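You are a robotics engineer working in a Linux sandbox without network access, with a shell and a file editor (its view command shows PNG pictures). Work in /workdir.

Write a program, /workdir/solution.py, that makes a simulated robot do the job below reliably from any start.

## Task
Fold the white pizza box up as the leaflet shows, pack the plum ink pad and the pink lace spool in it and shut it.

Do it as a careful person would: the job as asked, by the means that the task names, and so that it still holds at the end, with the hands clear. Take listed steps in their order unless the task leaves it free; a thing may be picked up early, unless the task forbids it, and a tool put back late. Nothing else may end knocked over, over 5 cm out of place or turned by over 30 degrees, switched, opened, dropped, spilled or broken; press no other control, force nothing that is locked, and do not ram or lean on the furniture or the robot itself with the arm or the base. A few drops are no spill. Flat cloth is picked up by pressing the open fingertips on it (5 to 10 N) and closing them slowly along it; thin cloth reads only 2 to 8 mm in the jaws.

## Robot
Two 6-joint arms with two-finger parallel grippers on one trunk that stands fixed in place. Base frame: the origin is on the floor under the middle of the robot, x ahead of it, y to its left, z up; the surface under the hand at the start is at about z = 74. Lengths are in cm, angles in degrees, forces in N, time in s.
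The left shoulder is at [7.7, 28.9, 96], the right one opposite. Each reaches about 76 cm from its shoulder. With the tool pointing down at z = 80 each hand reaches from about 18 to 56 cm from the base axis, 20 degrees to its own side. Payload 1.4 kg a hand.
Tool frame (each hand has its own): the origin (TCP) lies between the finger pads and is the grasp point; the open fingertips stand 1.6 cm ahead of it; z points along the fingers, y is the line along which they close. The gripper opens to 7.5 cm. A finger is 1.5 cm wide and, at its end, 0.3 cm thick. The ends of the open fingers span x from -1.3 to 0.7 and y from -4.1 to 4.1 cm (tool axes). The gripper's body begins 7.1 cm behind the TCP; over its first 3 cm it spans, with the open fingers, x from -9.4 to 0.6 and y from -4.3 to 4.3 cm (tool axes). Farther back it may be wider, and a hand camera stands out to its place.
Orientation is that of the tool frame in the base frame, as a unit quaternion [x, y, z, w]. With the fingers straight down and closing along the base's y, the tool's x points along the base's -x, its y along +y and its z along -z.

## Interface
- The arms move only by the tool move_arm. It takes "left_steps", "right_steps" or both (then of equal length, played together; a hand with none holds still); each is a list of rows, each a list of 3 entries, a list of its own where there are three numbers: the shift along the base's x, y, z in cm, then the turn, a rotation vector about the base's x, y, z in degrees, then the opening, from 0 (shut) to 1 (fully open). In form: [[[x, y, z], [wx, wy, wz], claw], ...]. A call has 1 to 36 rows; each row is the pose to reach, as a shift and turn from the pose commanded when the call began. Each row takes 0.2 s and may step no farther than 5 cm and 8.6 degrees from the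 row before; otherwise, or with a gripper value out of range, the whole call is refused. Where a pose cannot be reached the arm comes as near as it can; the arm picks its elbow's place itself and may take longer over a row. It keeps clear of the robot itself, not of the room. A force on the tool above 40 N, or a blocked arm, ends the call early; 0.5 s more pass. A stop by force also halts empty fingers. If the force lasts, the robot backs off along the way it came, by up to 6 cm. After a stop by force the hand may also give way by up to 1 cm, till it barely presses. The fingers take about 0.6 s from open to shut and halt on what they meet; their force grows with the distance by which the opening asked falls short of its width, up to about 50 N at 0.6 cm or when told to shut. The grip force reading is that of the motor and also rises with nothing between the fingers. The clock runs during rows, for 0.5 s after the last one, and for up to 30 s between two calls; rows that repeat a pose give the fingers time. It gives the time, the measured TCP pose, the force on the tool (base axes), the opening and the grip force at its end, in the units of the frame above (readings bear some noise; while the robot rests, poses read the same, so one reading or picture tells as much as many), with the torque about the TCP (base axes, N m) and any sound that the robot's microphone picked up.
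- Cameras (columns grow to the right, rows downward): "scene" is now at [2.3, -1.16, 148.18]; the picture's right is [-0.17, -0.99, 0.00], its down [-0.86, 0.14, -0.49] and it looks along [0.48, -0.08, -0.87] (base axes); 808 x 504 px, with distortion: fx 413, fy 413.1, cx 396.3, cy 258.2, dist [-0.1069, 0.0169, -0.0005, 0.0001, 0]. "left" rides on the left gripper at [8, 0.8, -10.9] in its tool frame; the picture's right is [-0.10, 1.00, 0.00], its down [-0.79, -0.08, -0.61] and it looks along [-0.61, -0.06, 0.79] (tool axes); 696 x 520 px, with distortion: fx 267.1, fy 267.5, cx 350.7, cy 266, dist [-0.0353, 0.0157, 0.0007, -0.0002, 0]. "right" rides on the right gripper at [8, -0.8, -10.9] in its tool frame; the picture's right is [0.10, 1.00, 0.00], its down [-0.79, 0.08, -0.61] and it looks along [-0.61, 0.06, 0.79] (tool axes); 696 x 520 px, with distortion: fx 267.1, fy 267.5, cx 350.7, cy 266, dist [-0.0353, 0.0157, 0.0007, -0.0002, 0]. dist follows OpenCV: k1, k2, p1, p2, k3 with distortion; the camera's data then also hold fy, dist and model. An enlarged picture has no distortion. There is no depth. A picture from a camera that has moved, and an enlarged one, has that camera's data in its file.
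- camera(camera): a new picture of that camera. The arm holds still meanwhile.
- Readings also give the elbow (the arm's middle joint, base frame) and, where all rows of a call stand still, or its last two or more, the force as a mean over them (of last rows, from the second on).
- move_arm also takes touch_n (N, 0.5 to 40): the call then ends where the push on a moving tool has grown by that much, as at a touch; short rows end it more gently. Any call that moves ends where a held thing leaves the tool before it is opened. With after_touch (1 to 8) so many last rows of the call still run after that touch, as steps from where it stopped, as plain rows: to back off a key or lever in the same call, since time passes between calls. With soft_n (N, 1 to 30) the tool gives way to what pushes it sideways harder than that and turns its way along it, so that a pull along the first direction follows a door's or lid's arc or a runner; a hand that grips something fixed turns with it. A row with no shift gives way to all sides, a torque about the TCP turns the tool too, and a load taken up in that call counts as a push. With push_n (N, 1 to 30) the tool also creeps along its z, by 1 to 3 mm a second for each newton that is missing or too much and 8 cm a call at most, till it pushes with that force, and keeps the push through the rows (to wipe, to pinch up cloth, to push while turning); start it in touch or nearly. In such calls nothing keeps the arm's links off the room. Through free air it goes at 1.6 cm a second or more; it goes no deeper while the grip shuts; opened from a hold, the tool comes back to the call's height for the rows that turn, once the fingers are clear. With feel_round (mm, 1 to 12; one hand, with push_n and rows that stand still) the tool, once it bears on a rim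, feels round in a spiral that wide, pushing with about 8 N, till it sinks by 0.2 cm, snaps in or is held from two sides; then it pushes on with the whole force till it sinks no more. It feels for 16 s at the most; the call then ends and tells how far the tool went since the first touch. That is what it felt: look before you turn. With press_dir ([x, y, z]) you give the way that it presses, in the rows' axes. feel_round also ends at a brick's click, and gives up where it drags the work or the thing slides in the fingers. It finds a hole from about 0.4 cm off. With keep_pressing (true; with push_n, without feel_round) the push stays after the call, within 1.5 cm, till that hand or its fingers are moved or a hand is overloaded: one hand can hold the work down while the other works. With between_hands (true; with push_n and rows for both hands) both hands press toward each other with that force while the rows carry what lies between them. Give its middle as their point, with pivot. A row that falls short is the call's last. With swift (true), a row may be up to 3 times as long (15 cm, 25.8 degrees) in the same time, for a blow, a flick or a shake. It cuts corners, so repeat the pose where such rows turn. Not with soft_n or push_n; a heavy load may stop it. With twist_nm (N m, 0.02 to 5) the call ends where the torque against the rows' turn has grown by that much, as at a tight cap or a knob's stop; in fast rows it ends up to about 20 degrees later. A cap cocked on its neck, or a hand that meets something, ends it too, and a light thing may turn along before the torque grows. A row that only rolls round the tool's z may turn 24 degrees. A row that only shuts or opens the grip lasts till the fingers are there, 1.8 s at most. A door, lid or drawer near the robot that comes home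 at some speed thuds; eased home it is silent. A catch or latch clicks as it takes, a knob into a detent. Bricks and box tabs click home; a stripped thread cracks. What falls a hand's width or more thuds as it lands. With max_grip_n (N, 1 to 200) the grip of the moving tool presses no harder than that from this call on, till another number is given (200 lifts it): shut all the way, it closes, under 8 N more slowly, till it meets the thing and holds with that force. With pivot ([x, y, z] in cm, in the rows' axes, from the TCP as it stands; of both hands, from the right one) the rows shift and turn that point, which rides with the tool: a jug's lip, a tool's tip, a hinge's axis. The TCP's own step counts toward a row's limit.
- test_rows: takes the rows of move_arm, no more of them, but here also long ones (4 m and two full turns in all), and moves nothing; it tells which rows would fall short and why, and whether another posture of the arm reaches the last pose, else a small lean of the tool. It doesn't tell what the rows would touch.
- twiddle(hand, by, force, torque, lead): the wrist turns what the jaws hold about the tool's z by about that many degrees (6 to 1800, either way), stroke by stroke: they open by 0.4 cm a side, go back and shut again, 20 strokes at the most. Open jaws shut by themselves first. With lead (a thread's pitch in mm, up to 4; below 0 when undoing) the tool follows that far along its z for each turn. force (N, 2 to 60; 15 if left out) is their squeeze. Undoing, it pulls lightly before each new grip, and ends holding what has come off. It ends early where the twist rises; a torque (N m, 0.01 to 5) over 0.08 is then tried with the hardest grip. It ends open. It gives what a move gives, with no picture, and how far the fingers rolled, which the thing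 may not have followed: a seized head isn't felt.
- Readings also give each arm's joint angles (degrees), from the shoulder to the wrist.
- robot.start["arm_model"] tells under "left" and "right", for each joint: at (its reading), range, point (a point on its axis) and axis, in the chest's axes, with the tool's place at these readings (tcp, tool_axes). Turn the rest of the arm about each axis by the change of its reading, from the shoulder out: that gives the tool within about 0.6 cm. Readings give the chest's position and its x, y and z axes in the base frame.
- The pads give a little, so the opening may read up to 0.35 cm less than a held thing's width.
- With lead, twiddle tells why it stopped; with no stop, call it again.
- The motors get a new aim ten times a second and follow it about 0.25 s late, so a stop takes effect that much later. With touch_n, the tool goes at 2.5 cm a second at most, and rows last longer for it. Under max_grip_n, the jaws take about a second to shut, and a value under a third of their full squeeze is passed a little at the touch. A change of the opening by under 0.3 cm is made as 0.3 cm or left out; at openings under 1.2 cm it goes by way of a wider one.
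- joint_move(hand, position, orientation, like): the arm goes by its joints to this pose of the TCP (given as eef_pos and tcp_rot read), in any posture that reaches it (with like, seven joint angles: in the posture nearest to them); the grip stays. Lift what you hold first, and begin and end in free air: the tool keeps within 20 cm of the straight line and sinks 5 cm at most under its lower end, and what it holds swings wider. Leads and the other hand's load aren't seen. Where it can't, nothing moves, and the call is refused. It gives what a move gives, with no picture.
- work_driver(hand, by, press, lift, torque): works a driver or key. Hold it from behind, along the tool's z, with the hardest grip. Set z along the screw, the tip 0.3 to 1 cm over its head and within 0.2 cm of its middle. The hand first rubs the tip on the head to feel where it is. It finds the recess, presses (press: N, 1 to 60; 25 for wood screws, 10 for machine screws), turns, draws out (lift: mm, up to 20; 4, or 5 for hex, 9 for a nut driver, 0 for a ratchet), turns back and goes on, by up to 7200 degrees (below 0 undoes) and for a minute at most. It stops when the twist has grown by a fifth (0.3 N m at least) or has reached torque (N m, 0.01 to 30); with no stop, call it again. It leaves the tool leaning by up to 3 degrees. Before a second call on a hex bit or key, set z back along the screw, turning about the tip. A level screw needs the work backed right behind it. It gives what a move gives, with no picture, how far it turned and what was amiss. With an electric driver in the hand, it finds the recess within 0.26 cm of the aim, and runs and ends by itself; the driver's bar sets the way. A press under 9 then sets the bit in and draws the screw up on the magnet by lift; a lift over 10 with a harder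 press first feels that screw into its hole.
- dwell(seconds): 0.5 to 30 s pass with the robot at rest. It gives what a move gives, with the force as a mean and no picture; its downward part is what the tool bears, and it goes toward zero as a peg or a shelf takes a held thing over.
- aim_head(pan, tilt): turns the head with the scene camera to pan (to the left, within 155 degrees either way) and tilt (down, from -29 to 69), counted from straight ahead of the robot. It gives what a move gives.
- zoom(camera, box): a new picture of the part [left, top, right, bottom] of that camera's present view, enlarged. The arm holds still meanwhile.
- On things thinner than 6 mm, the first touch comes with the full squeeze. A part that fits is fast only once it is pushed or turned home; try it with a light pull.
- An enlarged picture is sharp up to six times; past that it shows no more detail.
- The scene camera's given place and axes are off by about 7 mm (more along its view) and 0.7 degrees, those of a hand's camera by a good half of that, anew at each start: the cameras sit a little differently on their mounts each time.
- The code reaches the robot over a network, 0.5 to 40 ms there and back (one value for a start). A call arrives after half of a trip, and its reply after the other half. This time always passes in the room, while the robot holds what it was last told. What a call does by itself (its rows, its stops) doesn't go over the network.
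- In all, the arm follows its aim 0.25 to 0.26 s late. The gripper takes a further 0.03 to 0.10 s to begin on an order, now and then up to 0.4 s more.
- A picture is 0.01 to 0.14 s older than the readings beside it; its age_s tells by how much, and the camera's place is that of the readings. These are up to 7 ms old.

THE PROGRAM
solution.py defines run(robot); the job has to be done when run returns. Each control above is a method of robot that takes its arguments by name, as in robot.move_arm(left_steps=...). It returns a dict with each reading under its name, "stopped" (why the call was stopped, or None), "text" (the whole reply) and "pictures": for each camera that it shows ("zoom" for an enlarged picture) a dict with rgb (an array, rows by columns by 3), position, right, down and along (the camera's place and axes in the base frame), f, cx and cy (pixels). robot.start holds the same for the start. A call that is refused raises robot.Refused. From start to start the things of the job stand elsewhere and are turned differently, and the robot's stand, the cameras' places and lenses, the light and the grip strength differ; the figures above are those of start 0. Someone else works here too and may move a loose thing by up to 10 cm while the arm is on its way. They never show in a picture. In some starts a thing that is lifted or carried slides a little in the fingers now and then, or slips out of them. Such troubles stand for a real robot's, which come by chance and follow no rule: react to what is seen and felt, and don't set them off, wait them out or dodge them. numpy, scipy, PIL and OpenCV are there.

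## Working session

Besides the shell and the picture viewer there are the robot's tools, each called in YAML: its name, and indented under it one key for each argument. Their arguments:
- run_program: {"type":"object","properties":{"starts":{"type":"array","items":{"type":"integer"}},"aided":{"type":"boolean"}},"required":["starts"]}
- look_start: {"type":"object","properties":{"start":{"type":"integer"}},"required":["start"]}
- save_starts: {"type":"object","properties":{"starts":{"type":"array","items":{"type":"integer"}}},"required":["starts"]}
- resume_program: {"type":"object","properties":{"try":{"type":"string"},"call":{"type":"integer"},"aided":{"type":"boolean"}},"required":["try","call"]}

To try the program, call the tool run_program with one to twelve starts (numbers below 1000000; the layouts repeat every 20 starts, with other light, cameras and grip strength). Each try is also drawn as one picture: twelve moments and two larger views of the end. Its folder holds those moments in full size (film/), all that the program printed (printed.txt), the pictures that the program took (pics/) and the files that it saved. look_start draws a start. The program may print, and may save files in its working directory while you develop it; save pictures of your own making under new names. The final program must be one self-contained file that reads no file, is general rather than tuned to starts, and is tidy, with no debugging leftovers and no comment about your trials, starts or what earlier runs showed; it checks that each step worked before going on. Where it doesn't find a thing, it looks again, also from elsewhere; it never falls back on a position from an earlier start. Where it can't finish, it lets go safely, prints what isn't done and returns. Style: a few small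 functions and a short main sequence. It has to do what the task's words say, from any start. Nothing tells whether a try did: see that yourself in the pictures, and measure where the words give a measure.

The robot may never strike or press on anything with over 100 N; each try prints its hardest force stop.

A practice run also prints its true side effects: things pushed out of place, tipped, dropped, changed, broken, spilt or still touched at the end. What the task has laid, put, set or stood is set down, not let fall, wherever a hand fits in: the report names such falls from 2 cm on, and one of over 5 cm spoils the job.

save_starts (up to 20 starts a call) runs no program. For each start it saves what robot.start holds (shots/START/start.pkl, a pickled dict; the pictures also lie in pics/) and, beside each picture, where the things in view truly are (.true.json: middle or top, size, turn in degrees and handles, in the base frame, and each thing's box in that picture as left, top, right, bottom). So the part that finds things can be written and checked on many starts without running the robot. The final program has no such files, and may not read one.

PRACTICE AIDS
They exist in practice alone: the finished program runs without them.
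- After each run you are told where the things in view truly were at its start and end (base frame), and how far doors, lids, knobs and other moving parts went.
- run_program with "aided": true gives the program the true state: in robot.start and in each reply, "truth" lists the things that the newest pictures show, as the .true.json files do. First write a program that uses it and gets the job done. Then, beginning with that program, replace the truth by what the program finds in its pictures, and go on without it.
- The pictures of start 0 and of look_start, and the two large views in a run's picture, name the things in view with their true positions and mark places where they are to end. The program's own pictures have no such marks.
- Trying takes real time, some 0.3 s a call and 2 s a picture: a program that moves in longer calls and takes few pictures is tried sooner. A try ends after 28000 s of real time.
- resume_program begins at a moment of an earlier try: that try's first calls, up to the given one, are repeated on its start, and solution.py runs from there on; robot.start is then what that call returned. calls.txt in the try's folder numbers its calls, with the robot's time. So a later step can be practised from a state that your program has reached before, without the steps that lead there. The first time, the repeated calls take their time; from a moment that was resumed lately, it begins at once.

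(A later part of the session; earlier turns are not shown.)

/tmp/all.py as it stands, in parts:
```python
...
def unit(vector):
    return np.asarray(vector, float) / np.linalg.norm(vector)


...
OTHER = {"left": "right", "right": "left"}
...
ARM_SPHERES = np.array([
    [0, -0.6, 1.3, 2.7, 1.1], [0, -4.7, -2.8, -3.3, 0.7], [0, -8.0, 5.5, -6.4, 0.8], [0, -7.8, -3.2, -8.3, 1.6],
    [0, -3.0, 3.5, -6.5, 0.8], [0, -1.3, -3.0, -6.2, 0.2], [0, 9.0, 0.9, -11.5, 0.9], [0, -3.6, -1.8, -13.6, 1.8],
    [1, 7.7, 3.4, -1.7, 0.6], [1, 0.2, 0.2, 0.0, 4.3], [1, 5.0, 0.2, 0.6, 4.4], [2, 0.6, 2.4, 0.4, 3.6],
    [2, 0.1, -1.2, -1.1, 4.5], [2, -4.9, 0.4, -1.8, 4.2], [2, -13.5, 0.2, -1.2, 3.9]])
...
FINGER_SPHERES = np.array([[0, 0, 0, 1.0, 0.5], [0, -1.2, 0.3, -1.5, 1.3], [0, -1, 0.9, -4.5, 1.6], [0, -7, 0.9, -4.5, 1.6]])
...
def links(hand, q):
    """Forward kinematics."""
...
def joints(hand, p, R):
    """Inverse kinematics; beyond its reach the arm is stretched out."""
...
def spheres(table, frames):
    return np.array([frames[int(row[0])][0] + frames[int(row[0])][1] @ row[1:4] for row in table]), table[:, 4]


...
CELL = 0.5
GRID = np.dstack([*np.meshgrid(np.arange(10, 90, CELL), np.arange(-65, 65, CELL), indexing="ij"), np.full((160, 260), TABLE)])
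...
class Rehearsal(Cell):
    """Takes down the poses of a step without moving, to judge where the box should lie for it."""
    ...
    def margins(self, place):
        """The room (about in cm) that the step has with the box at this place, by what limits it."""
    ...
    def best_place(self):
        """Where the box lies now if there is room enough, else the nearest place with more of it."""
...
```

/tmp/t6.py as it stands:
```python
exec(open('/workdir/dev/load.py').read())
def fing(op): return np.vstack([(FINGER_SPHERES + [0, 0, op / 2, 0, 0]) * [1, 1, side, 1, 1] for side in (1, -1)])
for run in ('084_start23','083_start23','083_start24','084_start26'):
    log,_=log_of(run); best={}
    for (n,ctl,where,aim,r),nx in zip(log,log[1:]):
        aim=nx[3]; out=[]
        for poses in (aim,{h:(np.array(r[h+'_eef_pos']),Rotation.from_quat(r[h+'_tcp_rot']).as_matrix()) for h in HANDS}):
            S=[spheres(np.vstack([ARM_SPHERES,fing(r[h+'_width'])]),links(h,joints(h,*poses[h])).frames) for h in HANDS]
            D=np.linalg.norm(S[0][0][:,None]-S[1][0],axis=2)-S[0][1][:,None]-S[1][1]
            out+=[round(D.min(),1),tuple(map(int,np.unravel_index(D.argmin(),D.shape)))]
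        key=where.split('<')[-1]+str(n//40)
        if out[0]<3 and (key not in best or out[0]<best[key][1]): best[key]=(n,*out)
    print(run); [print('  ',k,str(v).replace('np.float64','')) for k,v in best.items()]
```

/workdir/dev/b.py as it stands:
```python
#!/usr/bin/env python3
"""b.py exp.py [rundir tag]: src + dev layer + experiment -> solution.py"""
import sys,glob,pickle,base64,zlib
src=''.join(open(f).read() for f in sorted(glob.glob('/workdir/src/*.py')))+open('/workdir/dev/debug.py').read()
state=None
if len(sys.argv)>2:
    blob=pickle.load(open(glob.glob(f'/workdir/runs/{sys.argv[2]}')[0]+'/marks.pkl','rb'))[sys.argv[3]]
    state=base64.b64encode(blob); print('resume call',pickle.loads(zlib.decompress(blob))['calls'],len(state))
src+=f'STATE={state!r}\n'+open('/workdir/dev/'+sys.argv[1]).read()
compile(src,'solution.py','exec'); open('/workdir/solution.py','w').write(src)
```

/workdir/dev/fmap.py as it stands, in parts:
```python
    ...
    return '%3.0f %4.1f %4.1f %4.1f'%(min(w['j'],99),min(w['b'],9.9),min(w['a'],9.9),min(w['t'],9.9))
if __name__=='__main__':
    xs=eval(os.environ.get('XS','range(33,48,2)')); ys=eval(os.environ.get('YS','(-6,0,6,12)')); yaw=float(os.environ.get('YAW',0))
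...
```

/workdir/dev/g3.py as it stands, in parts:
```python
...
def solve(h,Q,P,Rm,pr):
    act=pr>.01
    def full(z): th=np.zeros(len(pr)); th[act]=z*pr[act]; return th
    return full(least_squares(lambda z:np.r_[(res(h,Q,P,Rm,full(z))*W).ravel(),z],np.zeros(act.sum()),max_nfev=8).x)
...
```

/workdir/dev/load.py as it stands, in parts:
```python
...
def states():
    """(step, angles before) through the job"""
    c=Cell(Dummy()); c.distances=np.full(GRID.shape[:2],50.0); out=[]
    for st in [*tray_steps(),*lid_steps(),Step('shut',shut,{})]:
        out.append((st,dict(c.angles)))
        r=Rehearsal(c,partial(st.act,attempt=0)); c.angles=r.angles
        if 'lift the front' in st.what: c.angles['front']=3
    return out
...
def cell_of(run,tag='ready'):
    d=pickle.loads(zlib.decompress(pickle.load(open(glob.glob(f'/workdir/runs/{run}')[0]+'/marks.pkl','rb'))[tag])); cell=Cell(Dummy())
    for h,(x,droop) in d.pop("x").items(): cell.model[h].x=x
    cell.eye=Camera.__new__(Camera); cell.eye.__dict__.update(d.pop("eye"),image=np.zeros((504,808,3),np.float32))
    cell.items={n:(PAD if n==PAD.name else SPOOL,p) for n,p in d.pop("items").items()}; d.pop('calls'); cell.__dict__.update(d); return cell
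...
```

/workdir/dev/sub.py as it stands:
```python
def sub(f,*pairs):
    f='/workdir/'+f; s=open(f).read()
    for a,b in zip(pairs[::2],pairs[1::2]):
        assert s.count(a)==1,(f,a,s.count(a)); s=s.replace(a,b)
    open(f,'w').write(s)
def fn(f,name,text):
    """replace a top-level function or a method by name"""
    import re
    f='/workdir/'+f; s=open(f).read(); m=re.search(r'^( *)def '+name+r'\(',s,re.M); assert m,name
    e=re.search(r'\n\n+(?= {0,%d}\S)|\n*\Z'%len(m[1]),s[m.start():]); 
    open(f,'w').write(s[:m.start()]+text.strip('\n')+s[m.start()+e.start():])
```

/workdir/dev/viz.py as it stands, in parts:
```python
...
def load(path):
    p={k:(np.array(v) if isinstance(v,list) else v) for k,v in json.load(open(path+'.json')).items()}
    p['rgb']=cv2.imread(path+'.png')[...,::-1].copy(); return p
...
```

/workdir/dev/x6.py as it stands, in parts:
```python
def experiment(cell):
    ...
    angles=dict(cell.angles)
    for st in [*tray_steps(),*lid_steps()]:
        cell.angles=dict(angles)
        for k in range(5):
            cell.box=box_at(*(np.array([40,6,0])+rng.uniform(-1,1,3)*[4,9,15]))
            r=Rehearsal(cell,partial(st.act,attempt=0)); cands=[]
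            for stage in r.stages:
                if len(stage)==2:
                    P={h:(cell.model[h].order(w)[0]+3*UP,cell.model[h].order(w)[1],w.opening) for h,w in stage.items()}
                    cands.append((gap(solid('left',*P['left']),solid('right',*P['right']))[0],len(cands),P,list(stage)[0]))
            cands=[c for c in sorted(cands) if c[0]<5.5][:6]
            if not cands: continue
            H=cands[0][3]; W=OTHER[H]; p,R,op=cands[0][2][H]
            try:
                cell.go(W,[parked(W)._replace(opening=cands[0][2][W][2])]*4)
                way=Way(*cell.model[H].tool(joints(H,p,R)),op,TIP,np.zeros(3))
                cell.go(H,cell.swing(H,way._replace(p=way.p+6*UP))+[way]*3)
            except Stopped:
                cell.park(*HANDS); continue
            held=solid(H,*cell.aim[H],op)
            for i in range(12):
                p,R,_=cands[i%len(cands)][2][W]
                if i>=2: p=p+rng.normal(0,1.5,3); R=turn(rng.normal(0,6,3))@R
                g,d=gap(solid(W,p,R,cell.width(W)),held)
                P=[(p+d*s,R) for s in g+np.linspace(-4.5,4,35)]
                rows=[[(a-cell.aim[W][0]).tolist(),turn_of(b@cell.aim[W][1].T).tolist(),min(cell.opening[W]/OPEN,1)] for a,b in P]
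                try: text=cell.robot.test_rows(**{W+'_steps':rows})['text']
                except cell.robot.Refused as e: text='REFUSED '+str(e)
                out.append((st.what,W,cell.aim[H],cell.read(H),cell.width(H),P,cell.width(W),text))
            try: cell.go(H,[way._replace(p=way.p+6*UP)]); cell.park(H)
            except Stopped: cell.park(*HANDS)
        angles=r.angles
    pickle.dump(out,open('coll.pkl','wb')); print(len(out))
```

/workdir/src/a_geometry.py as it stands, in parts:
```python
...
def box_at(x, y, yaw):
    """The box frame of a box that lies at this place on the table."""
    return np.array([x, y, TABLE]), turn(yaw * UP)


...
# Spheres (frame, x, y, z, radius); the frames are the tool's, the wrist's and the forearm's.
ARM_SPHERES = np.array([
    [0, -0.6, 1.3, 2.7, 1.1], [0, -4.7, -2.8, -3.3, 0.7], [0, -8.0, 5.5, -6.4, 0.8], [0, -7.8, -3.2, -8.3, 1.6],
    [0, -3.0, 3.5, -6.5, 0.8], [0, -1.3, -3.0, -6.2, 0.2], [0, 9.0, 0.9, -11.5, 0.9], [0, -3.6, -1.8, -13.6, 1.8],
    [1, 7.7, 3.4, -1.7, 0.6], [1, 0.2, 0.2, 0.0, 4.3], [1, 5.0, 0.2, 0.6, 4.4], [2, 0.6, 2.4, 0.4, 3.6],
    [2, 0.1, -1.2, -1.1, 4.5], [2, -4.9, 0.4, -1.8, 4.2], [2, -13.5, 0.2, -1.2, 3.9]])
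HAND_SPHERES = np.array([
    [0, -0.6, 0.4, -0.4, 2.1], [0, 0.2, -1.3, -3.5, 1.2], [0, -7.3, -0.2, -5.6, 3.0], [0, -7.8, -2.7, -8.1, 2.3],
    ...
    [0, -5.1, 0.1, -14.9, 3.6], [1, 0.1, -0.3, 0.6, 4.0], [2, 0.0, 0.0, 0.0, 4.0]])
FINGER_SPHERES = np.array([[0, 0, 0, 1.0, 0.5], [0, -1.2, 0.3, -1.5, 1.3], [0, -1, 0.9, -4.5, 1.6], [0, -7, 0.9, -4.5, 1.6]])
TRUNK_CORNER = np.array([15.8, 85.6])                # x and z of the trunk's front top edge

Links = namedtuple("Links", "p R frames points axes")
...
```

run_program:
  starts: [26]

```text
start 26: the program ran to its end; ended at 111 s after 112 calls; force stops 4, the hardest at 76 N; side effects: none; picture: runs/085_start26/film.png
truly, at the start (base frame, cm): white pizza box middle [51.2, 12.3, 74.1], turned -169.0 degrees; plum ink pad middle [57.1, 42.5, 74.8], turned -116.0 degrees; white pizza box inside top [51.2, 12.2, 74.3], turned -169.0 degrees; pink lace spool middle [50.6, -30.6, 74.9], turned -113.0 degrees; white pizza box right front ear middle [38.3, 20.5, 74.1], turned to -0.0 degrees (shut 90.0, open 0.0); white pizza box right side middle [40.3, 10.2, 74.1], turned to 0.0 degrees (shut 90.0, open 0.0); white pizza box wall top middle [48.6, 25.2, 74.1], turned to -0.0 degrees (shut 90.0, open 0.0); white pizza box front wall middle [49.1, 22.5, 74.1], turned to -0.0 degrees (shut 90.0, open 0.0); white pizza box inner wall middle [48.1, 27.8, 74.1], turned to 0.0 degrees (shut 90.0, open 0.0); white pizza box right back ear middle [42.3, 0.1, 74.1], turned to 0.0 degrees (shut 90.0, open 0.0); white pizza box left front ear middle [59.9, 24.8, 74.1], turned to -0.0 degrees (shut 90.0, open 0.0); white pizza box back wall middle [53.2, 2.2, 74.1], turned to -0.0 degrees (shut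 90.0, open 0.0); white pizza box left side middle [62.0, 14.5, 74.1], turned to 0.0 degrees (shut 90.0, open 0.0); white pizza box right lid wing middle [45.3, -9.7, 74.1], turned to 0.0 degrees (shut 90.0, open 0.0); white pizza box left back ear middle [64.0, 4.4, 74.1], turned to 0.0 degrees (shut 90.0, open 0.0); white pizza box lid middle [55.1, -7.4, 74.1], turned to 0.0 degrees (shut 90.0, open 0.0)
truly, at the end (base frame, cm): white pizza box middle [49.2, 9.7, 74.2], turned -168.0 degrees; plum ink pad middle [57.1, 42.5, 74.8], turned -116.0 degrees; white pizza box inside top [49.3, 9.5, 74.3], turned -168.0 degrees; pink lace spool middle [50.6, -30.6, 74.9], turned -113.0 degrees; white pizza box left side middle [60.0, 12.0, 74.2], turned to 0.1 degrees (shut 90.0, open 0.0); white pizza box back wall middle [51.4, -0.4, 74.2], turned to 0.0 degrees (shut 90.0, open 0.0); white pizza box left back ear middle [62.2, 1.9, 74.2], turned to 0.1 degrees (shut 90.0, open 0.0); white pizza box front wall middle [47.1, 19.8, 74.2], turned to 0.1 degrees (shut 90.0, open 0.0); white pizza box left front ear middle [57.9, 22.3, 74.2], turned to 0.1 degrees (shut 90.0, open 0.0); white pizza box wall top middle [46.5, 22.5, 74.2], turned to -0.0 degrees (shut 90.0, open 0.0); white pizza box right side middle [38.4, 7.4, 74.2], turned to 0.1 degrees (shut 90.0, open 0.0); white pizza box right back ear middle [40.5, -2.6, 74.2], turned to 0.1 degrees (shut 90.0, open 0.0); white pizza box inner wall middle [46.0, 25.1, 74.2], turned to -0.0 degrees (shut 90.0, open 0.0); white pizza box lid middle [53.4, -10.0, 74.2], turned to -0.0 degrees (shut 90.0, open 0.0); white pizza box right front ear middle [36.2, 17.7, 74.2], turned to 0.1 degrees (shut 90.0, open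 0.0); white pizza box left lid wing middle [63.3, -8.2, 74.2], turned to 0.0 degrees (shut 90.0, open 0.0)
truly, parts that move: white pizza box right front ear turns from 90 (shut) to 0 (open) degrees: -0 at the start, -0 to 0.1 on the way, 0.1 at the end; white pizza box right side turns from 90 (shut) to 0 (open) degrees: 0 at the start, 0 to 0.1 on the way, 0.1 at the end; white pizza box wall top turns from 90 (shut) to 0 (open) degrees: -0 at the start, -0 to -0 on the way, -0 at the end; white pizza box front wall turns from 90 (shut) to 0 (open) degrees: -0 at the start, -0 to 0.1 on the way, 0.1 at the end; white pizza box inner wall turns from 90 (shut) to 0 (open) degrees: 0 at the start, 0 to 0 on the way, -0 at the end; white pizza box right back ear turns from 90 (shut) to 0 (open) degrees: 0 at the start, 0 to 0.1 on the way, 0.1 at the end; white pizza box left front ear turns from 90 (shut) to 0 (open) degrees: -0 at the start, -0 to 0.1 on the way, 0.1 at the end; white pizza box back wall turns from 90 (shut) to 0 (open) degrees: -0 at the start, -0 to -0 on the way, 0 at the end
```

```bash
cd /workdir; cat runs/085_start26/printed.txt | tail -5; grep STOP runs/085_start26/trace.txt | cut -c1-200; cat > /tmp/t7.py <<'E'
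exec(open('/workdir/dev/load.py').read())
d=pickle.load(open('/workdir/runs/085_start26/coll.pkl','rb'))
def fing(op): return np.vstack([(FINGER_SPHERES + [0, 0, op / 2, 0, 0]) * [1, 1, side, 1, 1] for side in (1, -1)])
def solid(h,p,R,op): return spheres(np.vstack([ARM_SPHERES,fing(op)]),links(h,joints(h,p,R)).frames)
from collections import defaultdict
T=defaultdict(list)
for what,W,aim,read,hw,P,ww,text in d:
    m=re.search(r'row (\d+): the arm would meet the other arm; short by ([\d.]+)',text)
    if not m: T[what].append(('none' if 'short' not in text else re.search(r'row \d+: ([^;]*)',text)[1][:25],)); continue
    k=int(m[1])-1
    a,b=solid(W,*P[k],ww),solid(OTHER[W],*aim,hw)
    D=np.linalg.norm(a[0][:,None]-b[0],axis=2)-a[1][:,None]-b[1]
    T[what].append((k,round(float(D.min()),1),*map(int,np.unravel_index(D.argmin(),D.shape))))
for w,l in T.items():
    g=np.array([x[1] for x in l if len(x)>1]); print(w,len(l),len(g),np.percentile(g,(0,25,50,75,100)) if len(g) else '', [x for x in l if len(x)>1 and x[1]>0.7][:8], set(x[0] for x in l if len(x)==1))
E
python3 /tmp/t7.py
```

```text
#29 STOP stopped in row 26 (left hand): the force on the tool passed its limit at 40 N (the readings are from after the []
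#34 STOP stopped in row 27 (left hand): the force on the tool passed its limit at 76 N (the readings are from after the []
#39 STOP stopped in row 26 (left hand): the force on the tool passed its limit at 40 N (the readings are from after the []
#40 park STOP stopped in row 1 (left hand): the force on the tool passed its limit at 40 N (the readings are from after the []Traceback (most recent call last):
  File "/tmp/t7.py", line 2, in <module>
    d=pickle.load(open('/workdir/runs/085_start26/coll.pkl','rb'))
                  ~~~~^^^^^^^^^^^^^^^^^^^^^^^^^^^^^^^^^^^^^^^^^^^
FileNotFoundError: [Errno 2] No such file or directory: '/workdir/runs/085_start26/coll.pkl'
```

```bash
cd /workdir && cat runs/085_start26/printed.txt | head; ls runs/085_start26; tail -5 runs/085_start26/trace.txt | cut -c1-250; tail -5 runs/085_start26/calls.txt
```

```text
calls.txt
film
film.png
log.pkl
marks.pkl
pics
printed.txt
solution.py
trace.txt
#40 park L[12.5 -5.09 5.7 ]|9 w0.0 None
#40 park STOP stopped in row 1 (left hand): the force on the tool passed its limit at 40 N (the readings are from after the []
Stopped: stopped in row 1 (left hand): the force on the tool passed i
ENDED: stopped in row 1 (left hand): the force on the tool passed its limit at 40 N (the readings are from after the stop); the commanded pose is now the measured one
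calls 40 real 94s
108 101.5 s joint_move
109 102.2 s joint_move
110 103.8 s move_arm
111 110.0 s move_arm
112 110.6 s move_arm
```

```bash
cd /workdir && sed -i 's/+3\*UP,cell/+4*UP,cell/; s/^                cell.park(\*HANDS); continue/                withdraw(cell); continue/; s/except Stopped: cell.park(\*HANDS)/except Stopped: withdraw(cell)/' dev/x6.py && python3 dev/b.py x6.py 084_start26 "move the pink lace spool out of the way"; head -3 runs/084_start26/calls.txt
```

```text
resume call 90 89012
1 2.8 s move_arm
2 3.5 s joint_move
3 4.2 s joint_move
```

resume_program:
  try: "084_start26"
  call: 90

```text
start 26: the program ran to its end; ended at 727 s after 863 calls; force stops 6, the hardest at 40 N; side effects: none; picture: runs/086_start26/film.png
truly, at the start (base frame, cm): white pizza box middle [51.2, 12.3, 74.1], turned -169.0 degrees; plum ink pad middle [57.1, 42.5, 74.8], turned -116.0 degrees; white pizza box inside top [51.2, 12.2, 74.3], turned -169.0 degrees; pink lace spool middle [50.6, -30.6, 74.9], turned -113.0 degrees; white pizza box right front ear middle [38.3, 20.5, 74.1], turned to -0.0 degrees (shut 90.0, open 0.0); white pizza box right side middle [40.3, 10.2, 74.1], turned to 0.0 degrees (shut 90.0, open 0.0); white pizza box wall top middle [48.6, 25.2, 74.1], turned to -0.0 degrees (shut 90.0, open 0.0); white pizza box front wall middle [49.1, 22.5, 74.1], turned to -0.0 degrees (shut 90.0, open 0.0); white pizza box inner wall middle [48.1, 27.8, 74.1], turned to 0.0 degrees (shut 90.0, open 0.0); white pizza box right back ear middle [42.3, 0.1, 74.1], turned to 0.0 degrees (shut 90.0, open 0.0); white pizza box left front ear middle [59.9, 24.8, 74.1], turned to -0.0 degrees (shut 90.0, open 0.0); white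 pizza box back wall middle [53.2, 2.2, 74.1], turned to -0.0 degrees (shut 90.0, open 0.0); white pizza box left side middle [62.0, 14.5, 74.1], turned to 0.0 degrees (shut 90.0, open 0.0); white pizza box right lid wing middle [45.3, -9.7, 74.1], turned to 0.0 degrees (shut 90.0, open 0.0); white pizza box left back ear middle [64.0, 4.4, 74.1], turned to 0.0 degrees (shut 90.0, open 0.0); white pizza box lid middle [55.1, -7.4, 74.1], turned to 0.0 degrees (shut 90.0, open 0.0)
truly, at the end (base frame, cm): white pizza box middle [51.2, 12.3, 74.2], turned -169.0 degrees; plum ink pad middle [57.1, 42.5, 74.8], turned -116.0 degrees; white pizza box inside top [51.2, 12.2, 74.3], turned -169.0 degrees; pink lace spool middle [50.6, -30.6, 74.9], turned -113.0 degrees; white pizza box inner wall middle [48.1, 27.8, 74.1], turned to 0.0 degrees (shut 90.0, open 0.0); white pizza box right front ear middle [38.3, 20.5, 74.2], turned to -0.0 degrees (shut 90.0, open 0.0); white pizza box wall top middle [48.6, 25.1, 74.1], turned to 0.0 degrees (shut 90.0, open 0.0); white pizza box front wall middle [49.1, 22.5, 74.1], turned to 0.0 degrees (shut 90.0, open 0.0); white pizza box right side middle [40.3, 10.2, 74.2], turned to 0.0 degrees (shut 90.0, open 0.0); white pizza box left front ear middle [59.9, 24.8, 74.2], turned to 0.0 degrees (shut 90.0, open 0.0); white pizza box right lid wing middle [45.3, -9.7, 74.2], turned to 0.0 degrees (shut 90.0, open 0.0); white pizza box lid flap middle [56.9, -16.6, 74.2], turned to -0.0 degrees (shut 90.0, open 0.0)
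truly, parts that move: white pizza box right front ear turns from 90 (shut) to 0 (open) degrees: -0 at the start, -0 to -0 on the way, -0 at the end; white pizza box right side turns from 90 (shut) to 0 (open) degrees: 0 at the start, 0 to 0 on the way, 0 at the end; white pizza box wall top turns from 90 (shut) to 0 (open) degrees: -0 at the start, -0 to -0 on the way, 0 at the end; white pizza box front wall turns from 90 (shut) to 0 (open) degrees: -0 at the start, -0 to -0 on the way, 0 at the end; white pizza box inner wall turns from 90 (shut) to 0 (open) degrees: 0 at the start, 0 to 0 on the way, 0 at the end; white pizza box right back ear turns from 90 (shut) to 0 (open) degrees: 0 at the start, 0 to 0 on the way, 0 at the end; white pizza box left front ear turns from 90 (shut) to 0 (open) degrees: -0 at the start, -0 to -0 on the way, 0 at the end; white pizza box back wall turns from 90 (shut) to 0 (open) degrees: -0 at the start, -0 to -0 on the way, -0 at the end
636
```

```bash
cd /workdir; sed -i 's/085_start26/086_start26/' /tmp/t7.py; grep STOP runs/086_start26/trace.txt | cut -c1-160|head -12; python3 /tmp/t7.py
```

```text
#117 STOP stopped in row 28 (left hand): the force on the tool passed its limit at 40 N (the readings are from after the []
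#118 park<withdraw STOP stopped in row 1 (left hand): the force on the tool passed its limit at 40 N (the readings are from after the []
#119 withdraw STOP stopped in row 2 (left hand): the force on the tool passed its limit at 40 N (the readings are from after the []
#131 STOP stopped in row 27 (left hand): the force on the tool passed its limit at 40 N (the readings are from after the []
#134 withdraw STOP stopped in row 2 (left hand): the force on the tool passed its limit at 40 N (the readings are from after the []
#135 park<withdraw STOP stopped in row 1 (left hand): the force on the tool passed its limit at 40 N (the readings are from after the []
crease the near side 60 44 [-1.   -0.05  0.35  0.7   4.5 ] [(0, 4.2, 21, 10), (14, 0.8, 19, 10), (14, 1.0, 21, 10), (15, 0.8, 21, 10), (13, 1.2, 22, 10), (15, 0.8, 21, 10), (0, 4.5, 21, 10), (14, 1.0, 21, 10)] {"the arm can't take that p", 'joint 4 at its end (1 is '}
crease the far side 36 35 [-3.7 -0.5 -0.3  0.5  4.5] [(0, 3.0, 3, 14), (6, 1.4, 22, 14), (11, 1.1, 10, 14), (4, 3.5, 10, 14), (3, 3.7, 10, 14), (0, 4.5, 10, 14), (0, 3.3, 3, 14), (14, 1.0, 8, 13)] {'none'}
stand the far side up 60 49 [-1.9 -0.3  0.8  1.9  4.1] [(13, 0.8, 22, 3), (14, 0.8, 22, 3), (11, 1.7, 22, 10), (0, 1.7, 22, 10), (0, 1.9, 22, 10), (10, 2.0, 22, 10), (12, 1.5, 22, 10), (14, 1.0, 22, 10)] {"the arm can't take that p", 'none', 'joint 4 at its end (1 is '}
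stand the near side up 60 18 [-3.3  -2.98 -2.8  -2.23 -0.9 ] [] {'the arm would meet the ro', 'none'}
fold the far front ear in 60 1 [0.2 0.2 0.2 0.2 0.2] [] {"the arm can't take that p", 'none', 'joint 4 at its end (1 is '}
fold the near front ear in 48 38 [-2.3  -1.8  -1.7  -1.42  1.  ] [(13, 1.0, 10, 2)] {'none', 'joint 4 at its end (1 is '}
fold the far back ear in 60 0  [] {"the arm can't take that p", 'none', 'joint 4 at its end (1 is '}
fold the near back ear in 60 14 [-2.3  -1.65 -1.4   0.17  1.7 ] [(13, 1.2, 10, 2), (11, 1.7, 10, 2)] {"the arm can't take that p", 'none', 'joint 4 at its end (1 is '}
lift the front 12 0  [] {'none'}
raise the front wall 60 0  [] {'none'}
lock the inner wall 60 15 [-2.9  -2.3  -2.   -1.45 -0.7 ] [] {'none', 'joint 4 at its end (1 is '}
fold the flap in 60 44 [-1.1  -0.7  -0.55 -0.4   0.6 ] [] {'joint 4 at its end (1 is '}
```

```bash
cd /workdir && cat > dev/collfit.py <<'E'
exec(open('/workdir/dev/load.py').read())
def F(h,p,R):
    L=links(h,joints(h,p,R)); return np.array([np.column_stack([f[1],f[0]]) for f in L.frames])
data=[]  # kind (0 boundary, 1 clear), framesA, framesB, opA, opB, tag
def add(tag,W,other,hw,P,ww,text):
    m=re.search(r'row (\d+): ([^;]*); short by ([\d.]+)',text); B=F(OTHER[W],*other); n=len(P)
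    if m:
        k=int(m[1])-1; n=k
        if k<1: return
        if 'other arm' in m[2]:
            d=P[k][0]-P[k-1][0]; s=min(float(m[3]),np.linalg.norm(d))
            data.append((0,F(W,P[k][0]-unit(d)*s*0.6,P[k][1]),B,ww,hw,tag)); n=k-3
    for j in range(n-1,-1,-5): data.append((1,F(W,*P[j]),B,ww,hw,tag))
for other,cl,P,claw,text in pickle.load(open('/workdir/runs/025_start17/coll.pkl','rb')): add('old','left',other,cl*7.5,P,7.5,text)
for what,W,aim,read,hw,P,ww,text in pickle.load(open('/workdir/runs/086_start26/coll.pkl','rb')): add(what,W,read if 'read' in sys.argv else aim,hw,P,ww,text)
kind=np.array([d[0] for d in data]); A=np.array([d[1] for d in data]); B=np.array([d[2] for d in data]); oa=np.array([d[3] for d in data]); ob=np.array([d[4] for d in data]); tags=np.array([d[5] for d in data])
def world(S,Fr,op):
    loc=S[None,:,1:4]+np.zeros((len(Fr),1,3)); loc[:,:,1]+=S[None,:,5]*op[:,None]/2
    M=Fr[:,S[:,0].astype(int)]; return np.einsum('nsij,nsj->nsi',M[...,:3],loc)+M[...,3],M
def gaps(S,jac=False):
    (a,Ma),(b,Mb)=world(S,A,oa),world(S,B,ob)
    D=np.sqrt(np.maximum((a**2).sum(2)[:,:,None]+(b**2).sum(2)[:,None]-2*a@b.transpose(0,2,1),1e-9))-S[:,4][:,None]-S[:,4]
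    k=D.reshape(len(D),-1).argmin(1); i,j=k//len(S),k%len(S); n=np.arange(len(D)); g=D[n,i,j]
    if not jac: return g,i,j
    u=a[n,i]-b[n,j]; u/=np.linalg.norm(u,axis=1)[:,None]; J=np.zeros((len(D),len(S),4))
    J[n,i,:3]+=np.einsum('nij,ni->nj',Ma[n,i,:,:3],u); J[n,j,:3]-=np.einsum('nij,ni->nj',Mb[n,j,:,:3],u); J[n,i,3]-=1; J[n,j,3]-=1
    return g,J.reshape(len(D),-1)
def fit(S,it=40):
    S=S.copy(); S0=S.copy()
    for t in range(it):
        g,J=gaps(S,True); r=np.where(kind==0,g,np.minimum(g,0)); w=(r!=0)/(1+(r/0.8)**2)**0.5*np.where(tags=='old',0.5,1)*np.where(kind==0,1,0.4)
        H=J.T@(J*w[:,None])+(0.05+2*0.9**t)*np.eye(J.shape[1]); S[:,1:5]-=0.7*np.linalg.solve(H,J.T@(w*r)+0.05*(S-S0)[:,1:5].ravel()).reshape(-1,4); S[:,4]=np.maximum(S[:,4],0.1)
    g=gaps(S)[0]; r=np.where(kind==0,g,np.minimum(g,0)); return S,np.sum(np.log1p((r/0.6)**2)*np.where(kind==0,1,.4))
def report(S):
    g=gaps(S)[0]
    for t in dict.fromkeys(tags):
        b=g[(tags==t)&(kind==0)]; c=g[(tags==t)&(kind==1)]; print('  ',t[:26].ljust(27),len(b),np.percentile(b,(0,10,50,90,100)).round(1) if len(b) else '','clear min',c.min().round(1))
if __name__=='__main__':
    base=np.c_[ARM_SPHERES,np.zeros(len(ARM_SPHERES))]
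    print('old, no fingers'); report(base)
    fin=np.vstack([np.c_[FINGER_SPHERES*[1,1,s,1,1],np.full(4,s)] for s in (1,-1)])
    for name,S in (('fixed',np.vstack([base,np.c_[fin[:,:5]+np.outer(fin[:,5],[0,0,1.5,0,0]),np.zeros(8)]])),('moving',np.vstack([base,fin]))):
        S,c=fit(S); print(name,c); report(S); print(S.round(1).tolist()); np.save(f'/tmp/{name}.npy',S)
E
time python3 dev/collfit.py
```

```text
old, no fingers
   old                         344 [-1.7 -0.9 -0.3  0.3  1.6] clear min -2.2
   crease the near side        41 [0.9 2.4 2.8 3.7 4.7] clear min 1.7
   crease the far side         30 [-0.3  0.2  1.3  2.9  3.9] clear min 0.5
   stand the far side up       34 [-0.9 -0.3  2.7  3.3  3.6] clear min -0.6
   stand the near side up      8 [0.2 0.2 0.4 0.6 0.9] clear min -1.9
   fold the far front ear in   1 [0.2 0.2 0.2 0.2 0.2] clear min -2.5
   fold the near front ear in  38 [-2.4 -2.1 -1.4 -0.5  1.2] clear min -2.3
   fold the far back ear in    0  clear min -2.2
   fold the near back ear in   14 [-2.3 -1.2  0.2  1.2  1.9] clear min -2.3
   lift the front              0  clear min -0.4
   raise the front wall        0  clear min -1.5
   lock the inner wall         15 [-2.4 -2.1 -1.7 -0.4 -0.3] clear min -2.3
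   fold the flap in            44 [-0.9 -0.7 -0.4 -0.1  0.8] clear min -0.8
fixed nan
   old                         344 [nan nan nan nan nan] clear min nan
   crease the near side        41 [nan nan nan nan nan] clear min nan
   crease the far side         30 [nan nan nan nan nan] clear min nan
   stand the far side up       34 [nan nan nan nan nan] clear min nan
   stand the near side up      8 [nan nan nan nan nan] clear min nan
   fold the far front ear in   1 [nan nan nan nan nan] clear min nan
   fold the near front ear in  38 [nan nan nan nan nan] clear min nan
   fold the far back ear in    0  clear min nan
   fold the near back ear in   14 [nan nan nan nan nan] clear min nan
   lift the front              0  clear min nan
   raise the front wall        0  clear min nan
   lock the inner wall         15 [nan nan nan nan nan] clear min nan
   fold the flap in            44 [nan nan nan nan nan] clear min nan
[[0.0, nan, nan, nan, nan, 0.0], [0.0, nan, nan, nan, nan, 0.0], [0.0, nan, nan, nan, nan, 0.0], [0.0, nan, nan, nan, nan, 0.0], [0.0, nan, nan, nan, nan, 0.0], [0.0, nan, nan, nan, nan, 0.0], [0.0, nan, nan, nan, nan, 0.0], [0.0, nan, nan, nan, nan, 0.0], [1.0, nan, nan, nan, nan, 0.0], [1.0, nan, nan, nan, nan, 0.0], [1.0, nan, nan, nan, nan, 0.0], [2.0, nan, nan, nan, nan, 0.0], [2.0, nan, nan, nan, nan, 0.0], [2.0, nan, nan, nan, nan, 0.0], [2.0, nan, nan, nan, nan, 0.0], [0.0, nan, nan, nan, nan, 0.0], [0.0, nan, nan, nan, nan, 0.0], [0.0, nan, nan, nan, nan, 0.0], [0.0, nan, nan, nan, nan, 0.0], [0.0, nan, nan, nan, nan, 0.0], [0.0, nan, nan, nan, nan, 0.0], [0.0, nan, nan, nan, nan, 0.0], [0.0, nan, nan, nan, nan, 0.0]]
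moving nan
   old                         344 [nan nan nan nan nan] clear min nan
   crease the near side        41 [nan nan nan nan nan] clear min nan
   crease the far side         30 [nan nan nan nan nan] clear min nan
   stand the far side up       34 [nan nan nan nan nan] clear min nan
   stand the near side up      8 [nan nan nan nan nan] clear min nan
   fold the far front ear in   1 [nan nan nan nan nan] clear min nan
   fold the near front ear in  38 [nan nan nan nan nan] clear min nan
   fold the far back ear in    0  clear min nan
   fold the near back ear in   14 [nan nan nan nan nan] clear min nan
   lift the front              0  clear min nan
   raise the front wall        0  clear min nan
   lock the inner wall         15 [nan nan nan nan nan] clear min nan
   fold the flap in            44 [nan nan nan nan nan] clear min nan
[[0.0, nan, nan, nan, nan, 0.0], [0.0, nan, nan, nan, nan, 0.0], [0.0, nan, nan, nan, nan, 0.0], [0.0, nan, nan, nan, nan, 0.0], [0.0, nan, nan, nan, nan, 0.0], [0.0, nan, nan, nan, nan, 0.0], [0.0, nan, nan, nan, nan, 0.0], [0.0, nan, nan, nan, nan, 0.0], [1.0, nan, nan, nan, nan, 0.0], [1.0, nan, nan, nan, nan, 0.0], [1.0, nan, nan, nan, nan, 0.0], [2.0, nan, nan, nan, nan, 0.0], [2.0, nan, nan, nan, nan, 0.0], [2.0, nan, nan, nan, nan, 0.0], [2.0, nan, nan, nan, nan, 0.0], [0.0, nan, nan, nan, nan, 1.0], [0.0, nan, nan, nan, nan, 1.0], [0.0, nan, nan, nan, nan, 1.0], [0.0, nan, nan, nan, nan, 1.0], [0.0, nan, nan, nan, nan, -1.0], [0.0, nan, nan, nan, nan, -1.0], [0.0, nan, nan, nan, nan, -1.0], [0.0, nan, nan, nan, nan, -1.0]]/workdir/dev/collfit.py:25: RuntimeWarning: invalid value encountered in divide
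  u=a[n,i]-b[n,j]; u/=np.linalg.norm(u,axis=1)[:,None]; J=np.zeros((len(D),len(S),4))

real	0m12.430s
user	0m19.013s
sys	0m0.428s
```

```bash
cd /workdir && cat > /tmp/t8.py <<'E'
__name__='x'
exec(open('/workdir/dev/collfit.py').read())
base=np.c_[ARM_SPHERES,np.zeros(len(ARM_SPHERES))]
fin=np.vstack([np.c_[FINGER_SPHERES*[1,1,s,1,1],np.full(4,s)] for s in (1,-1)])
for S in (base,np.vstack([base,fin])):
    g,J=gaps(S,True); print(np.isnan(J).sum(),g.min(),len(g))
    for it in (1,2,3,6,10): 
        S2,c=fit(S,it); print(it,c,abs(S2-S).max())
E
python3 /tmp/t8.py 2>&1 | tail -14
```

```text
<string>:25: RuntimeWarning: invalid value encountered in divide
6 -2.4999683772233983 5285
1 nan nan
2 nan nan
3 nan nan
6 nan nan
10 nan nan
6 -3.099999999989814 5285
1 nan nan
2 nan nan
3 nan nan
6 nan nan
10 nan nan
```

```bash
cd /workdir && sed -i 's|u/=np.linalg.norm(u,axis=1)\[:,None\]|u/=np.linalg.norm(u,axis=1)[:,None]+1e-6|' dev/collfit.py && time python3 dev/collfit.py | tail -30
```

```text
fixed 177.2939152245766
   old                         344 [-0.9 -0.5  0.   0.5  2. ] clear min -1.4
   crease the near side        41 [-0.9 -0.5  0.1  0.6  0.9] clear min -0.1
   crease the far side         30 [-0.8 -0.4 -0.   0.4  0.5] clear min -0.1
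   stand the far side up       34 [-0.7 -0.2  0.1  0.6  0.8] clear min -0.3
   stand the near side up      8 [-0.1 -0.1  0.   0.1  0.1] clear min -0.6
   fold the far front ear in   1 [0.5 0.5 0.5 0.5 0.5] clear min -0.6
   fold the near front ear in  38 [-0.5 -0.4 -0.2  0.2  0.7] clear min -0.5
   fold the far back ear in    0  clear min -0.1
   fold the near back ear in   14 [-0.5 -0.2  0.3  1.   1.4] clear min 0.0
   lift the front              0  clear min -0.3
   raise the front wall        0  clear min -0.5
   lock the inner wall         15 [-0.7 -0.5 -0.2  0.3  0.4] clear min -0.3
   fold the flap in            44 [-0.6 -0.4  0.   0.4  0.9] clear min 0.0
[[0.0, -0.9, 0.2, 2.4, 0.5, 0.0], [0.0, -5.0, -5.7, -5.1, 0.4, 0.0], [0.0, -9.2, 3.4, -8.0, 0.8, 0.0], [0.0, -9.0, -5.6, -6.7, 0.8, 0.0], [0.0, -2.2, 3.2, -6.8, 0.2, 0.0], [0.0, -0.7, -2.5, -5.0, 0.2, 0.0], [0.0, 7.6, 1.2, -13.0, 1.1, 0.0], [0.0, -4.4, -2.2, -13.6, 1.1, 0.0], [1.0, 7.8, 1.1, -1.3, 1.9, 0.0], [1.0, -0.2, 0.4, 1.1, 3.6, 0.0], [1.0, 6.9, -0.1, 0.2, 3.2, 0.0], [2.0, 0.8, 1.7, 1.0, 3.0, 0.0], [2.0, 1.1, -0.1, -0.5, 4.7, 0.0], [2.0, -4.9, 0.7, 0.5, 4.2, 0.0], [2.0, -17.0, -2.5, -3.5, 3.3, 0.0], [0.0, -0.1, 2.0, 1.0, 0.4, 0.0], [0.0, -1.3, 1.5, -1.7, 0.3, 0.0], [0.0, -0.2, 2.7, -4.2, 0.7, 0.0], [0.0, -7.2, 2.0, -4.2, 0.4, 0.0], [0.0, 0.5, -2.5, 1.9, 0.7, 0.0], [0.0, -2.1, -1.5, -1.6, 0.5, 0.0], [0.0, -0.4, -5.6, -4.6, 0.5, 0.0], [0.0, -9.3, -2.6, -3.5, 0.7, 0.0]]
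moving 184.8846432318298
   old                         344 [-1.1 -0.6  0.   0.5  2.1] clear min -1.0
   crease the near side        41 [-0.5 -0.4  0.1  0.5  2.2] clear min 0.3
   crease the far side         30 [-1.8 -0.4 -0.1  0.5  1.5] clear min -1.1
   stand the far side up       34 [-0.6 -0.3  0.3  0.6  0.7] clear min -0.1
   stand the near side up      8 [-0.2 -0.2 -0.1  0.1  0.2] clear min -0.6
   fold the far front ear in   1 [0.9 0.9 0.9 0.9 0.9] clear min -0.1
   fold the near front ear in  38 [-0.5 -0.4 -0.2  0.3  0.4] clear min -0.4
   fold the far back ear in    0  clear min -0.2
   fold the near back ear in   14 [-0.4 -0.1  0.4  0.7  0.7] clear min -0.2
   lift the front              0  clear min -0.2
   raise the front wall        0  clear min -0.0
   lock the inner wall         15 [-0.8 -0.4 -0.1  0.1  0.6] clear min -0.5
   fold the flap in            44 [-0.5 -0.3  0.   0.5  0.8] clear min -0.1
[[0.0, -1.2, 0.9, 2.3, 0.3, 0.0], [0.0, -5.2, -3.1, -4.0, 0.4, 0.0], [0.0, -9.0, 4.7, -8.1, 0.2, 0.0], [0.0, -8.9, -2.4, -9.4, 0.5, 0.0], [0.0, -2.8, 4.1, -7.5, 0.5, 0.0], [0.0, -0.9, -3.2, -6.5, 0.6, 0.0], [0.0, 9.1, 0.4, -11.5, 0.4, 0.0], [0.0, -4.0, -3.1, -12.1, 0.6, 0.0], [1.0, 8.2, 2.4, -1.3, 0.9, 0.0], [1.0, 0.1, 0.3, -0.3, 3.6, 0.0], [1.0, 6.4, -0.1, -0.1, 3.5, 0.0], [2.0, 1.3, 1.9, 0.1, 3.0, 0.0], [2.0, 0.7, -0.2, -0.6, 4.8, 0.0], [2.0, -5.3, 0.7, -0.2, 4.2, 0.0], [2.0, -15.0, -2.2, -0.7, 3.4, 0.0], [0.0, -0.3, -0.6, 0.9, 0.7, 1.0], [0.0, -1.5, -0.2, -2.1, 0.3, 1.0], [0.0, -1.0, 1.9, -5.0, 1.0, 1.0], [0.0, -7.2, 1.8, -4.7, 0.7, 1.0], [0.0, -0.1, -1.1, 1.3, 0.4, -1.0], [0.0, -3.5, -2.3, -2.5, 0.2, -1.0], [0.0, -0.4, -2.3, -4.5, 0.6, -1.0], [0.0, -9.1, -2.0, -5.6, 0.7, -1.0]]
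real	0m13.311s
user	0m20.007s
sys	0m0.559s
```

```bash
cd /workdir && cat > /tmp/t9.py <<'E'
__name__='x'
exec(open('/workdir/dev/collfit.py').read())
fingers=np.array([[0,-0.2,0.3,1.0,0.6],[0,-2.5,0.9,-2.0,0.9],[0,-0.7,1.7,-4.7,0.9],[0,-8.5,1.6,-5.2,0.9],[0,-4.7,1.5,-4.3,1]])
sym=np.array([[0,-8.3,3.3,-8.2,1.2],[0,-1.7,3.0,-7.2,1.2],[0,-4.4,1,-12.5,2.3]])
rest=np.array([[0,8.5,0,-11.8,1.3],[1,7.9,1.5,-1.3,1.6],[1,0,0.3,0.4,3.6],[1,6.6,0,0,3.3],[2,1,1.8,0.5,3],[2,0.9,-0.2,-0.6,4.7],[2,-5,0.7,0,4.2],[2,-15,-2,-1.5,3.4]])
P=np.vstack([fingers,sym,rest]); nf,ns=len(fingers),len(fingers)+len(sym)
def full(P):
    S=np.c_[P,np.r_[np.ones(nf),np.zeros(len(P)-nf)]]; return np.vstack([S,S[:ns]*[1,1,-1,1,1,-1]])
P0=P.copy()
for t in range(60):
    g,J=gaps(full(P),True); J=J.reshape(len(g),-1,4); K=J[:,:len(P)].copy(); K[:,:ns]+=J[:,len(P):]*[1,-1,1,1]; J=K.reshape(len(g),-1)
    r=np.where(kind==0,g,np.minimum(g,0)); w=(r!=0)/(1+(r/0.8)**2)**0.5*np.where(tags=='old',0.5,1)*np.where(kind==0,np.where(r>0,2,1),0.2)
    lam=np.tile([0.3,0.3,0.3,1.5],len(P))
    P[:,1:5]-=0.7*np.linalg.solve(J.T@(J*w[:,None])+np.diag(lam+2*0.9**t),J.T@(w*r)+lam*(P-P0)[:,1:5].ravel()).reshape(-1,4); P[:,4]=np.maximum(P[:,4],0.3)
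report(full(P)); print(P.round(1).tolist())
E
python3 /tmp/t9.py 2>&1 | tail -14
```

```text
   old                         344 [-1.6 -0.6 -0.1  0.3  2. ] clear min -1.4
   crease the near side        41 [-0.7 -0.5 -0.1  0.4  0.9] clear min 0.1
   crease the far side         30 [-2.5 -0.4 -0.1  0.3  0.7] clear min -1.8
   stand the far side up       34 [-0.7 -0.4  0.1  0.5  0.8] clear min -0.4
   stand the near side up      8 [-0.5 -0.5 -0.3 -0.2 -0.1] clear min -0.8
   fold the far front ear in   1 [0.4 0.4 0.4 0.4 0.4] clear min -0.7
   fold the near front ear in  38 [-0.5 -0.4 -0.3  0.2  0.5] clear min -0.8
   fold the far back ear in    0  clear min -0.5
   fold the near back ear in   14 [-0.4 -0.1  0.1  0.4  0.7] clear min -0.7
   lift the front              0  clear min -0.9
   raise the front wall        0  clear min -0.9
   lock the inner wall         15 [-0.5 -0.4 -0.2  0.2  0.3] clear min -0.7
   fold the flap in            44 [-0.7 -0.4 -0.   0.3  0.7] clear min 0.0
[[0.0, 0.2, 0.7, 1.1, 0.6], [0.0, -2.8, 1.0, -2.3, 0.6], [0.0, -0.2, 2.4, -4.6, 0.6], [0.0, -9.2, 2.1, -5.9, 0.6], [0.0, -5.5, 2.3, -4.3, 0.6], [0.0, -8.9, 3.2, -8.8, 0.5], [0.0, -1.1, 3.2, -7.5, 0.7], [0.0, -4.5, 1.8, -14.1, 1.7], [0.0, 7.2, 0.5, -11.6, 1.2], [1.0, 7.7, 1.6, -1.2, 1.9], [1.0, 0.0, 0.3, 1.1, 3.7], [1.0, 6.6, -0.1, -0.1, 3.3], [2.0, 1.2, 1.9, 0.7, 3.1], [2.0, 1.0, -0.2, -0.8, 4.7], [2.0, -5.3, 0.6, 0.1, 4.3], [2.0, -15.3, -2.7, -1.2, 3.6]]
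```

```bash
cd /workdir && python3 - <<'E'
exec(open('/workdir/dev/sub.py').read())
s=open('/workdir/src/a_geometry.py').read()
a=s.index('ARM_SPHERES = '); b=s.index('HAND_SPHERES = ')
s=s[:a]+'''ARM_SPHERES = np.array([
    [0, -8.9, 3.2, -8.8, 0.5], [0, -8.9, -3.2, -8.8, 0.5], [0, -1.1, 3.2, -7.5, 0.7], [0, -1.1, -3.2, -7.5, 0.7],
    [0, -4.5, 1.8, -14.1, 1.7], [0, -4.5, -1.8, -14.1, 1.7], [0, 8.0, 0.0, -11.6, 1.8], [1, 7.7, 1.6, -1.2, 1.9],
    [1, 0.0, 0.3, 1.1, 3.7], [1, 6.6, -0.1, -0.1, 3.3], [2, 1.2, 1.9, 0.7, 3.1], [2, 1.0, -0.2, -0.8, 4.7],
    [2, -5.3, 0.6, 0.1, 4.3], [2, -15.3, -2.7, -1.2, 3.6]])
'''+s[b:]
a=s.index('FINGER_SPHERES = '); b=s.index('TRUNK_CORNER = ')
s=s[:a]+'''FINGER_SPHERES = np.array([
    [0, 0.0, 0.6, 1.1, 0.6], [0, -2.8, 1.0, -2.3, 0.8], [0, -0.2, 2.4, -4.6, 0.6], [0, -9.2, 2.1, -5.9, 0.6], [0, -5.5, 2.3, -4.3, 0.6]])
'''+s[b:]
open('/workdir/src/a_geometry.py','w').write(s)
E
cat > dev/room.py <<'E'
"""best places and margins of the steps in the hard rooms"""
__name__='x'
exec(open('/workdir/dev/load.py').read())
def rooms():
    c=cell_of('084_start26','move the pink lace spool out of the way'); c.items={}; yield 'far table',c,(44,14,5)
    c=cell_of('084_start23','move the pink lace spool out of the way'); c.items={}; c.table_edge=10.0
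    o=((GRID[...,0]>49)).astype(np.uint8); c.obstacles=o; c.distances=CELL*(cv2.distanceTransform(1-o,cv2.DIST_L2,5)-cv2.distanceTransform(o,cv2.DIST_L2,5)); yield 'near leaflet',c,(33,2,0)
def show(pick='',only=''):
    S=states()
    for name,cell,start in rooms():
        if only not in name: continue
        print(name); p=np.array(start,float)
        for st,ang in S:
            if not re.search(pick,st.what): continue
            cell.angles=dict(ang); cell.box=box_at(*p)
            r=Rehearsal(cell,partial(st.act,attempt=0)); p=r.best_place(); m=r.margins(p)
            print('  ',st.what[:26].ljust(27),p.round(0),' '.join(f'{k} {v:.1f}' for k,v in m.items() if v<2))
if len(sys.argv)>1: show(sys.argv[1])
E
python3 dev/room.py .
```

```text
far table
   crease the near side        [44. 21. -2.] table 1.0 joints 1.4 arms 0.5
   crease the far side         [40. 14. 33.] table 1.9 arms 0.2
   stand the far side up       [ 38.   5. -20.] table 0.5 joints 1.2 arms -0.5
   stand the near side up      [40.  5.  4.] table 1.6 arms -0.4
   fold the far front ear in   [40.  5.  4.] table 1.6 arms 0.7
   fold the near front ear in  [40.  5.  4.] table 1.6
   fold the far back ear in    [40.  5.  4.] table 1.6 arms 0.7
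   fold the near back ear in   [40.  5.  4.] table 1.6
   lift the front              [40.  5.  4.] table 1.6
   raise the front wall        [40.  5.  4.] table 1.6
   lock the inner wall         [40.  5.  4.] table 1.6 arms 1.6
   raise the back wall         [40.  6. -3.] 
   fold the near wing in       [47. 13. -7.] 
   fold the far wing in        [ 41.  12. -17.] 
   fold the flap in            [43. 15.  7.] arms 1.5
   shut                        [41. 14.  5.] 
near leaflet
   crease the near side        [33.  2.  0.] things 0.8 trunk 0.4 arms 1.6
   crease the far side         [33. -2.  6.] things 1.2 trunk 1.2 arms 0.8
   stand the far side up       [28. -1.  2.] arms 1.6
   stand the near side up      [37. 27. -2.] things 0.6 trunk 0.5 arms -0.3
   fold the far front ear in   [33. 27. -1.] arms 0.7
   fold the near front ear in  [33. 27. -1.] 
   fold the far back ear in    [29. 13. 10.] arms 0.6
   fold the near back ear in   [31.  9.  9.] 
   lift the front              [34.  9. -5.] 
   raise the front wall        [34.  9. -5.] 
   lock the inner wall         [33.  7.  2.] 
   raise the back wall         [33.  7.  2.] 
   fold the near wing in       [35. 21.  9.] 
   fold the far wing in        [ 32.  20. -10.] 
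   fold the flap in            [34. 13.  6.] arms 1.9
   shut                        [34. 13.  6.] 
```

```bash
cd /workdir && python3 /tmp/t6.py | grep -v "drag\|dra4\|make_room"
```

```text
084_start23
   crease_side2 (111, (1.0), (21, 9), (0.9), (21, 9))
   crease_side3 (141, (1.9), (12, 23), (2.2), (12, 22))
   raise_side3 (159, (1.9), (22, 9), (3.5), (22, 9))
   raise_side4 (161, (1.5), (22, 9), (3.1), (22, 9))
   raise_side5 (222, (0.6), (22, 21), (2.3), (23, 21))
   fold_ear6 (244, (1.3), (6, 22), (0.8), (6, 22))
   fold_ear7 (301, (1.3), (17, 6), (0.9), (17, 6))
   roll_front11 (472, (2.7), (21, 18), (2.2), (21, 18))
   fold_flap14 (572, (2.2), (11, 7), (2.2), (11, 7))
083_start23
   crease_side2 (110, (1.6), (21, 9), (1.3), (21, 9))
   crease_side3 (133, (1.3), (21, 9), (2.0), (21, 9))
   crease_side4 (167, (2.1), (12, 23), (2.5), (12, 22))
   raise_side4 (195, (1.5), (23, 23), (3.1), (23, 3))
   raise_side5 (217, (2.2), (23, 23), (3.1), (23, 3))
   raise_side6 (260, (0.4), (1, 23), (2.9), (23, 21))
   raise_side7 (309, (1.2), (23, 20), (3.1), (23, 21))
   raise_side8 (333, (1.2), (23, 20), (3.4), (23, 21))
083_start24
   crease_side3 (123, (1.0), (20, 9), (0.7), (21, 9))
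   crease_side4 (163, (2.4), (12, 22), (3.0), (12, 22))
   raise_side4 (190, (1.0), (23, 23), (3.1), (1, 7))
   raise_side5 (209, (1.4), (22, 7), (2.4), (22, 7))
   raise_side6 (243, (0.1), (1, 23), (3.0), (23, 21))
   fold_ear7 (301, (1.9), (6, 22), (1.9), (6, 22))
   fold_ear8 (351, (2.2), (17, 6), (1.8), (17, 6))
   fold_flap13 (540, (2.4), (9, 7), (2.3), (9, 7))
084_start26
   withdraw3 (134, (-0.5), (21, 9), (-0.5), (21, 9))
```

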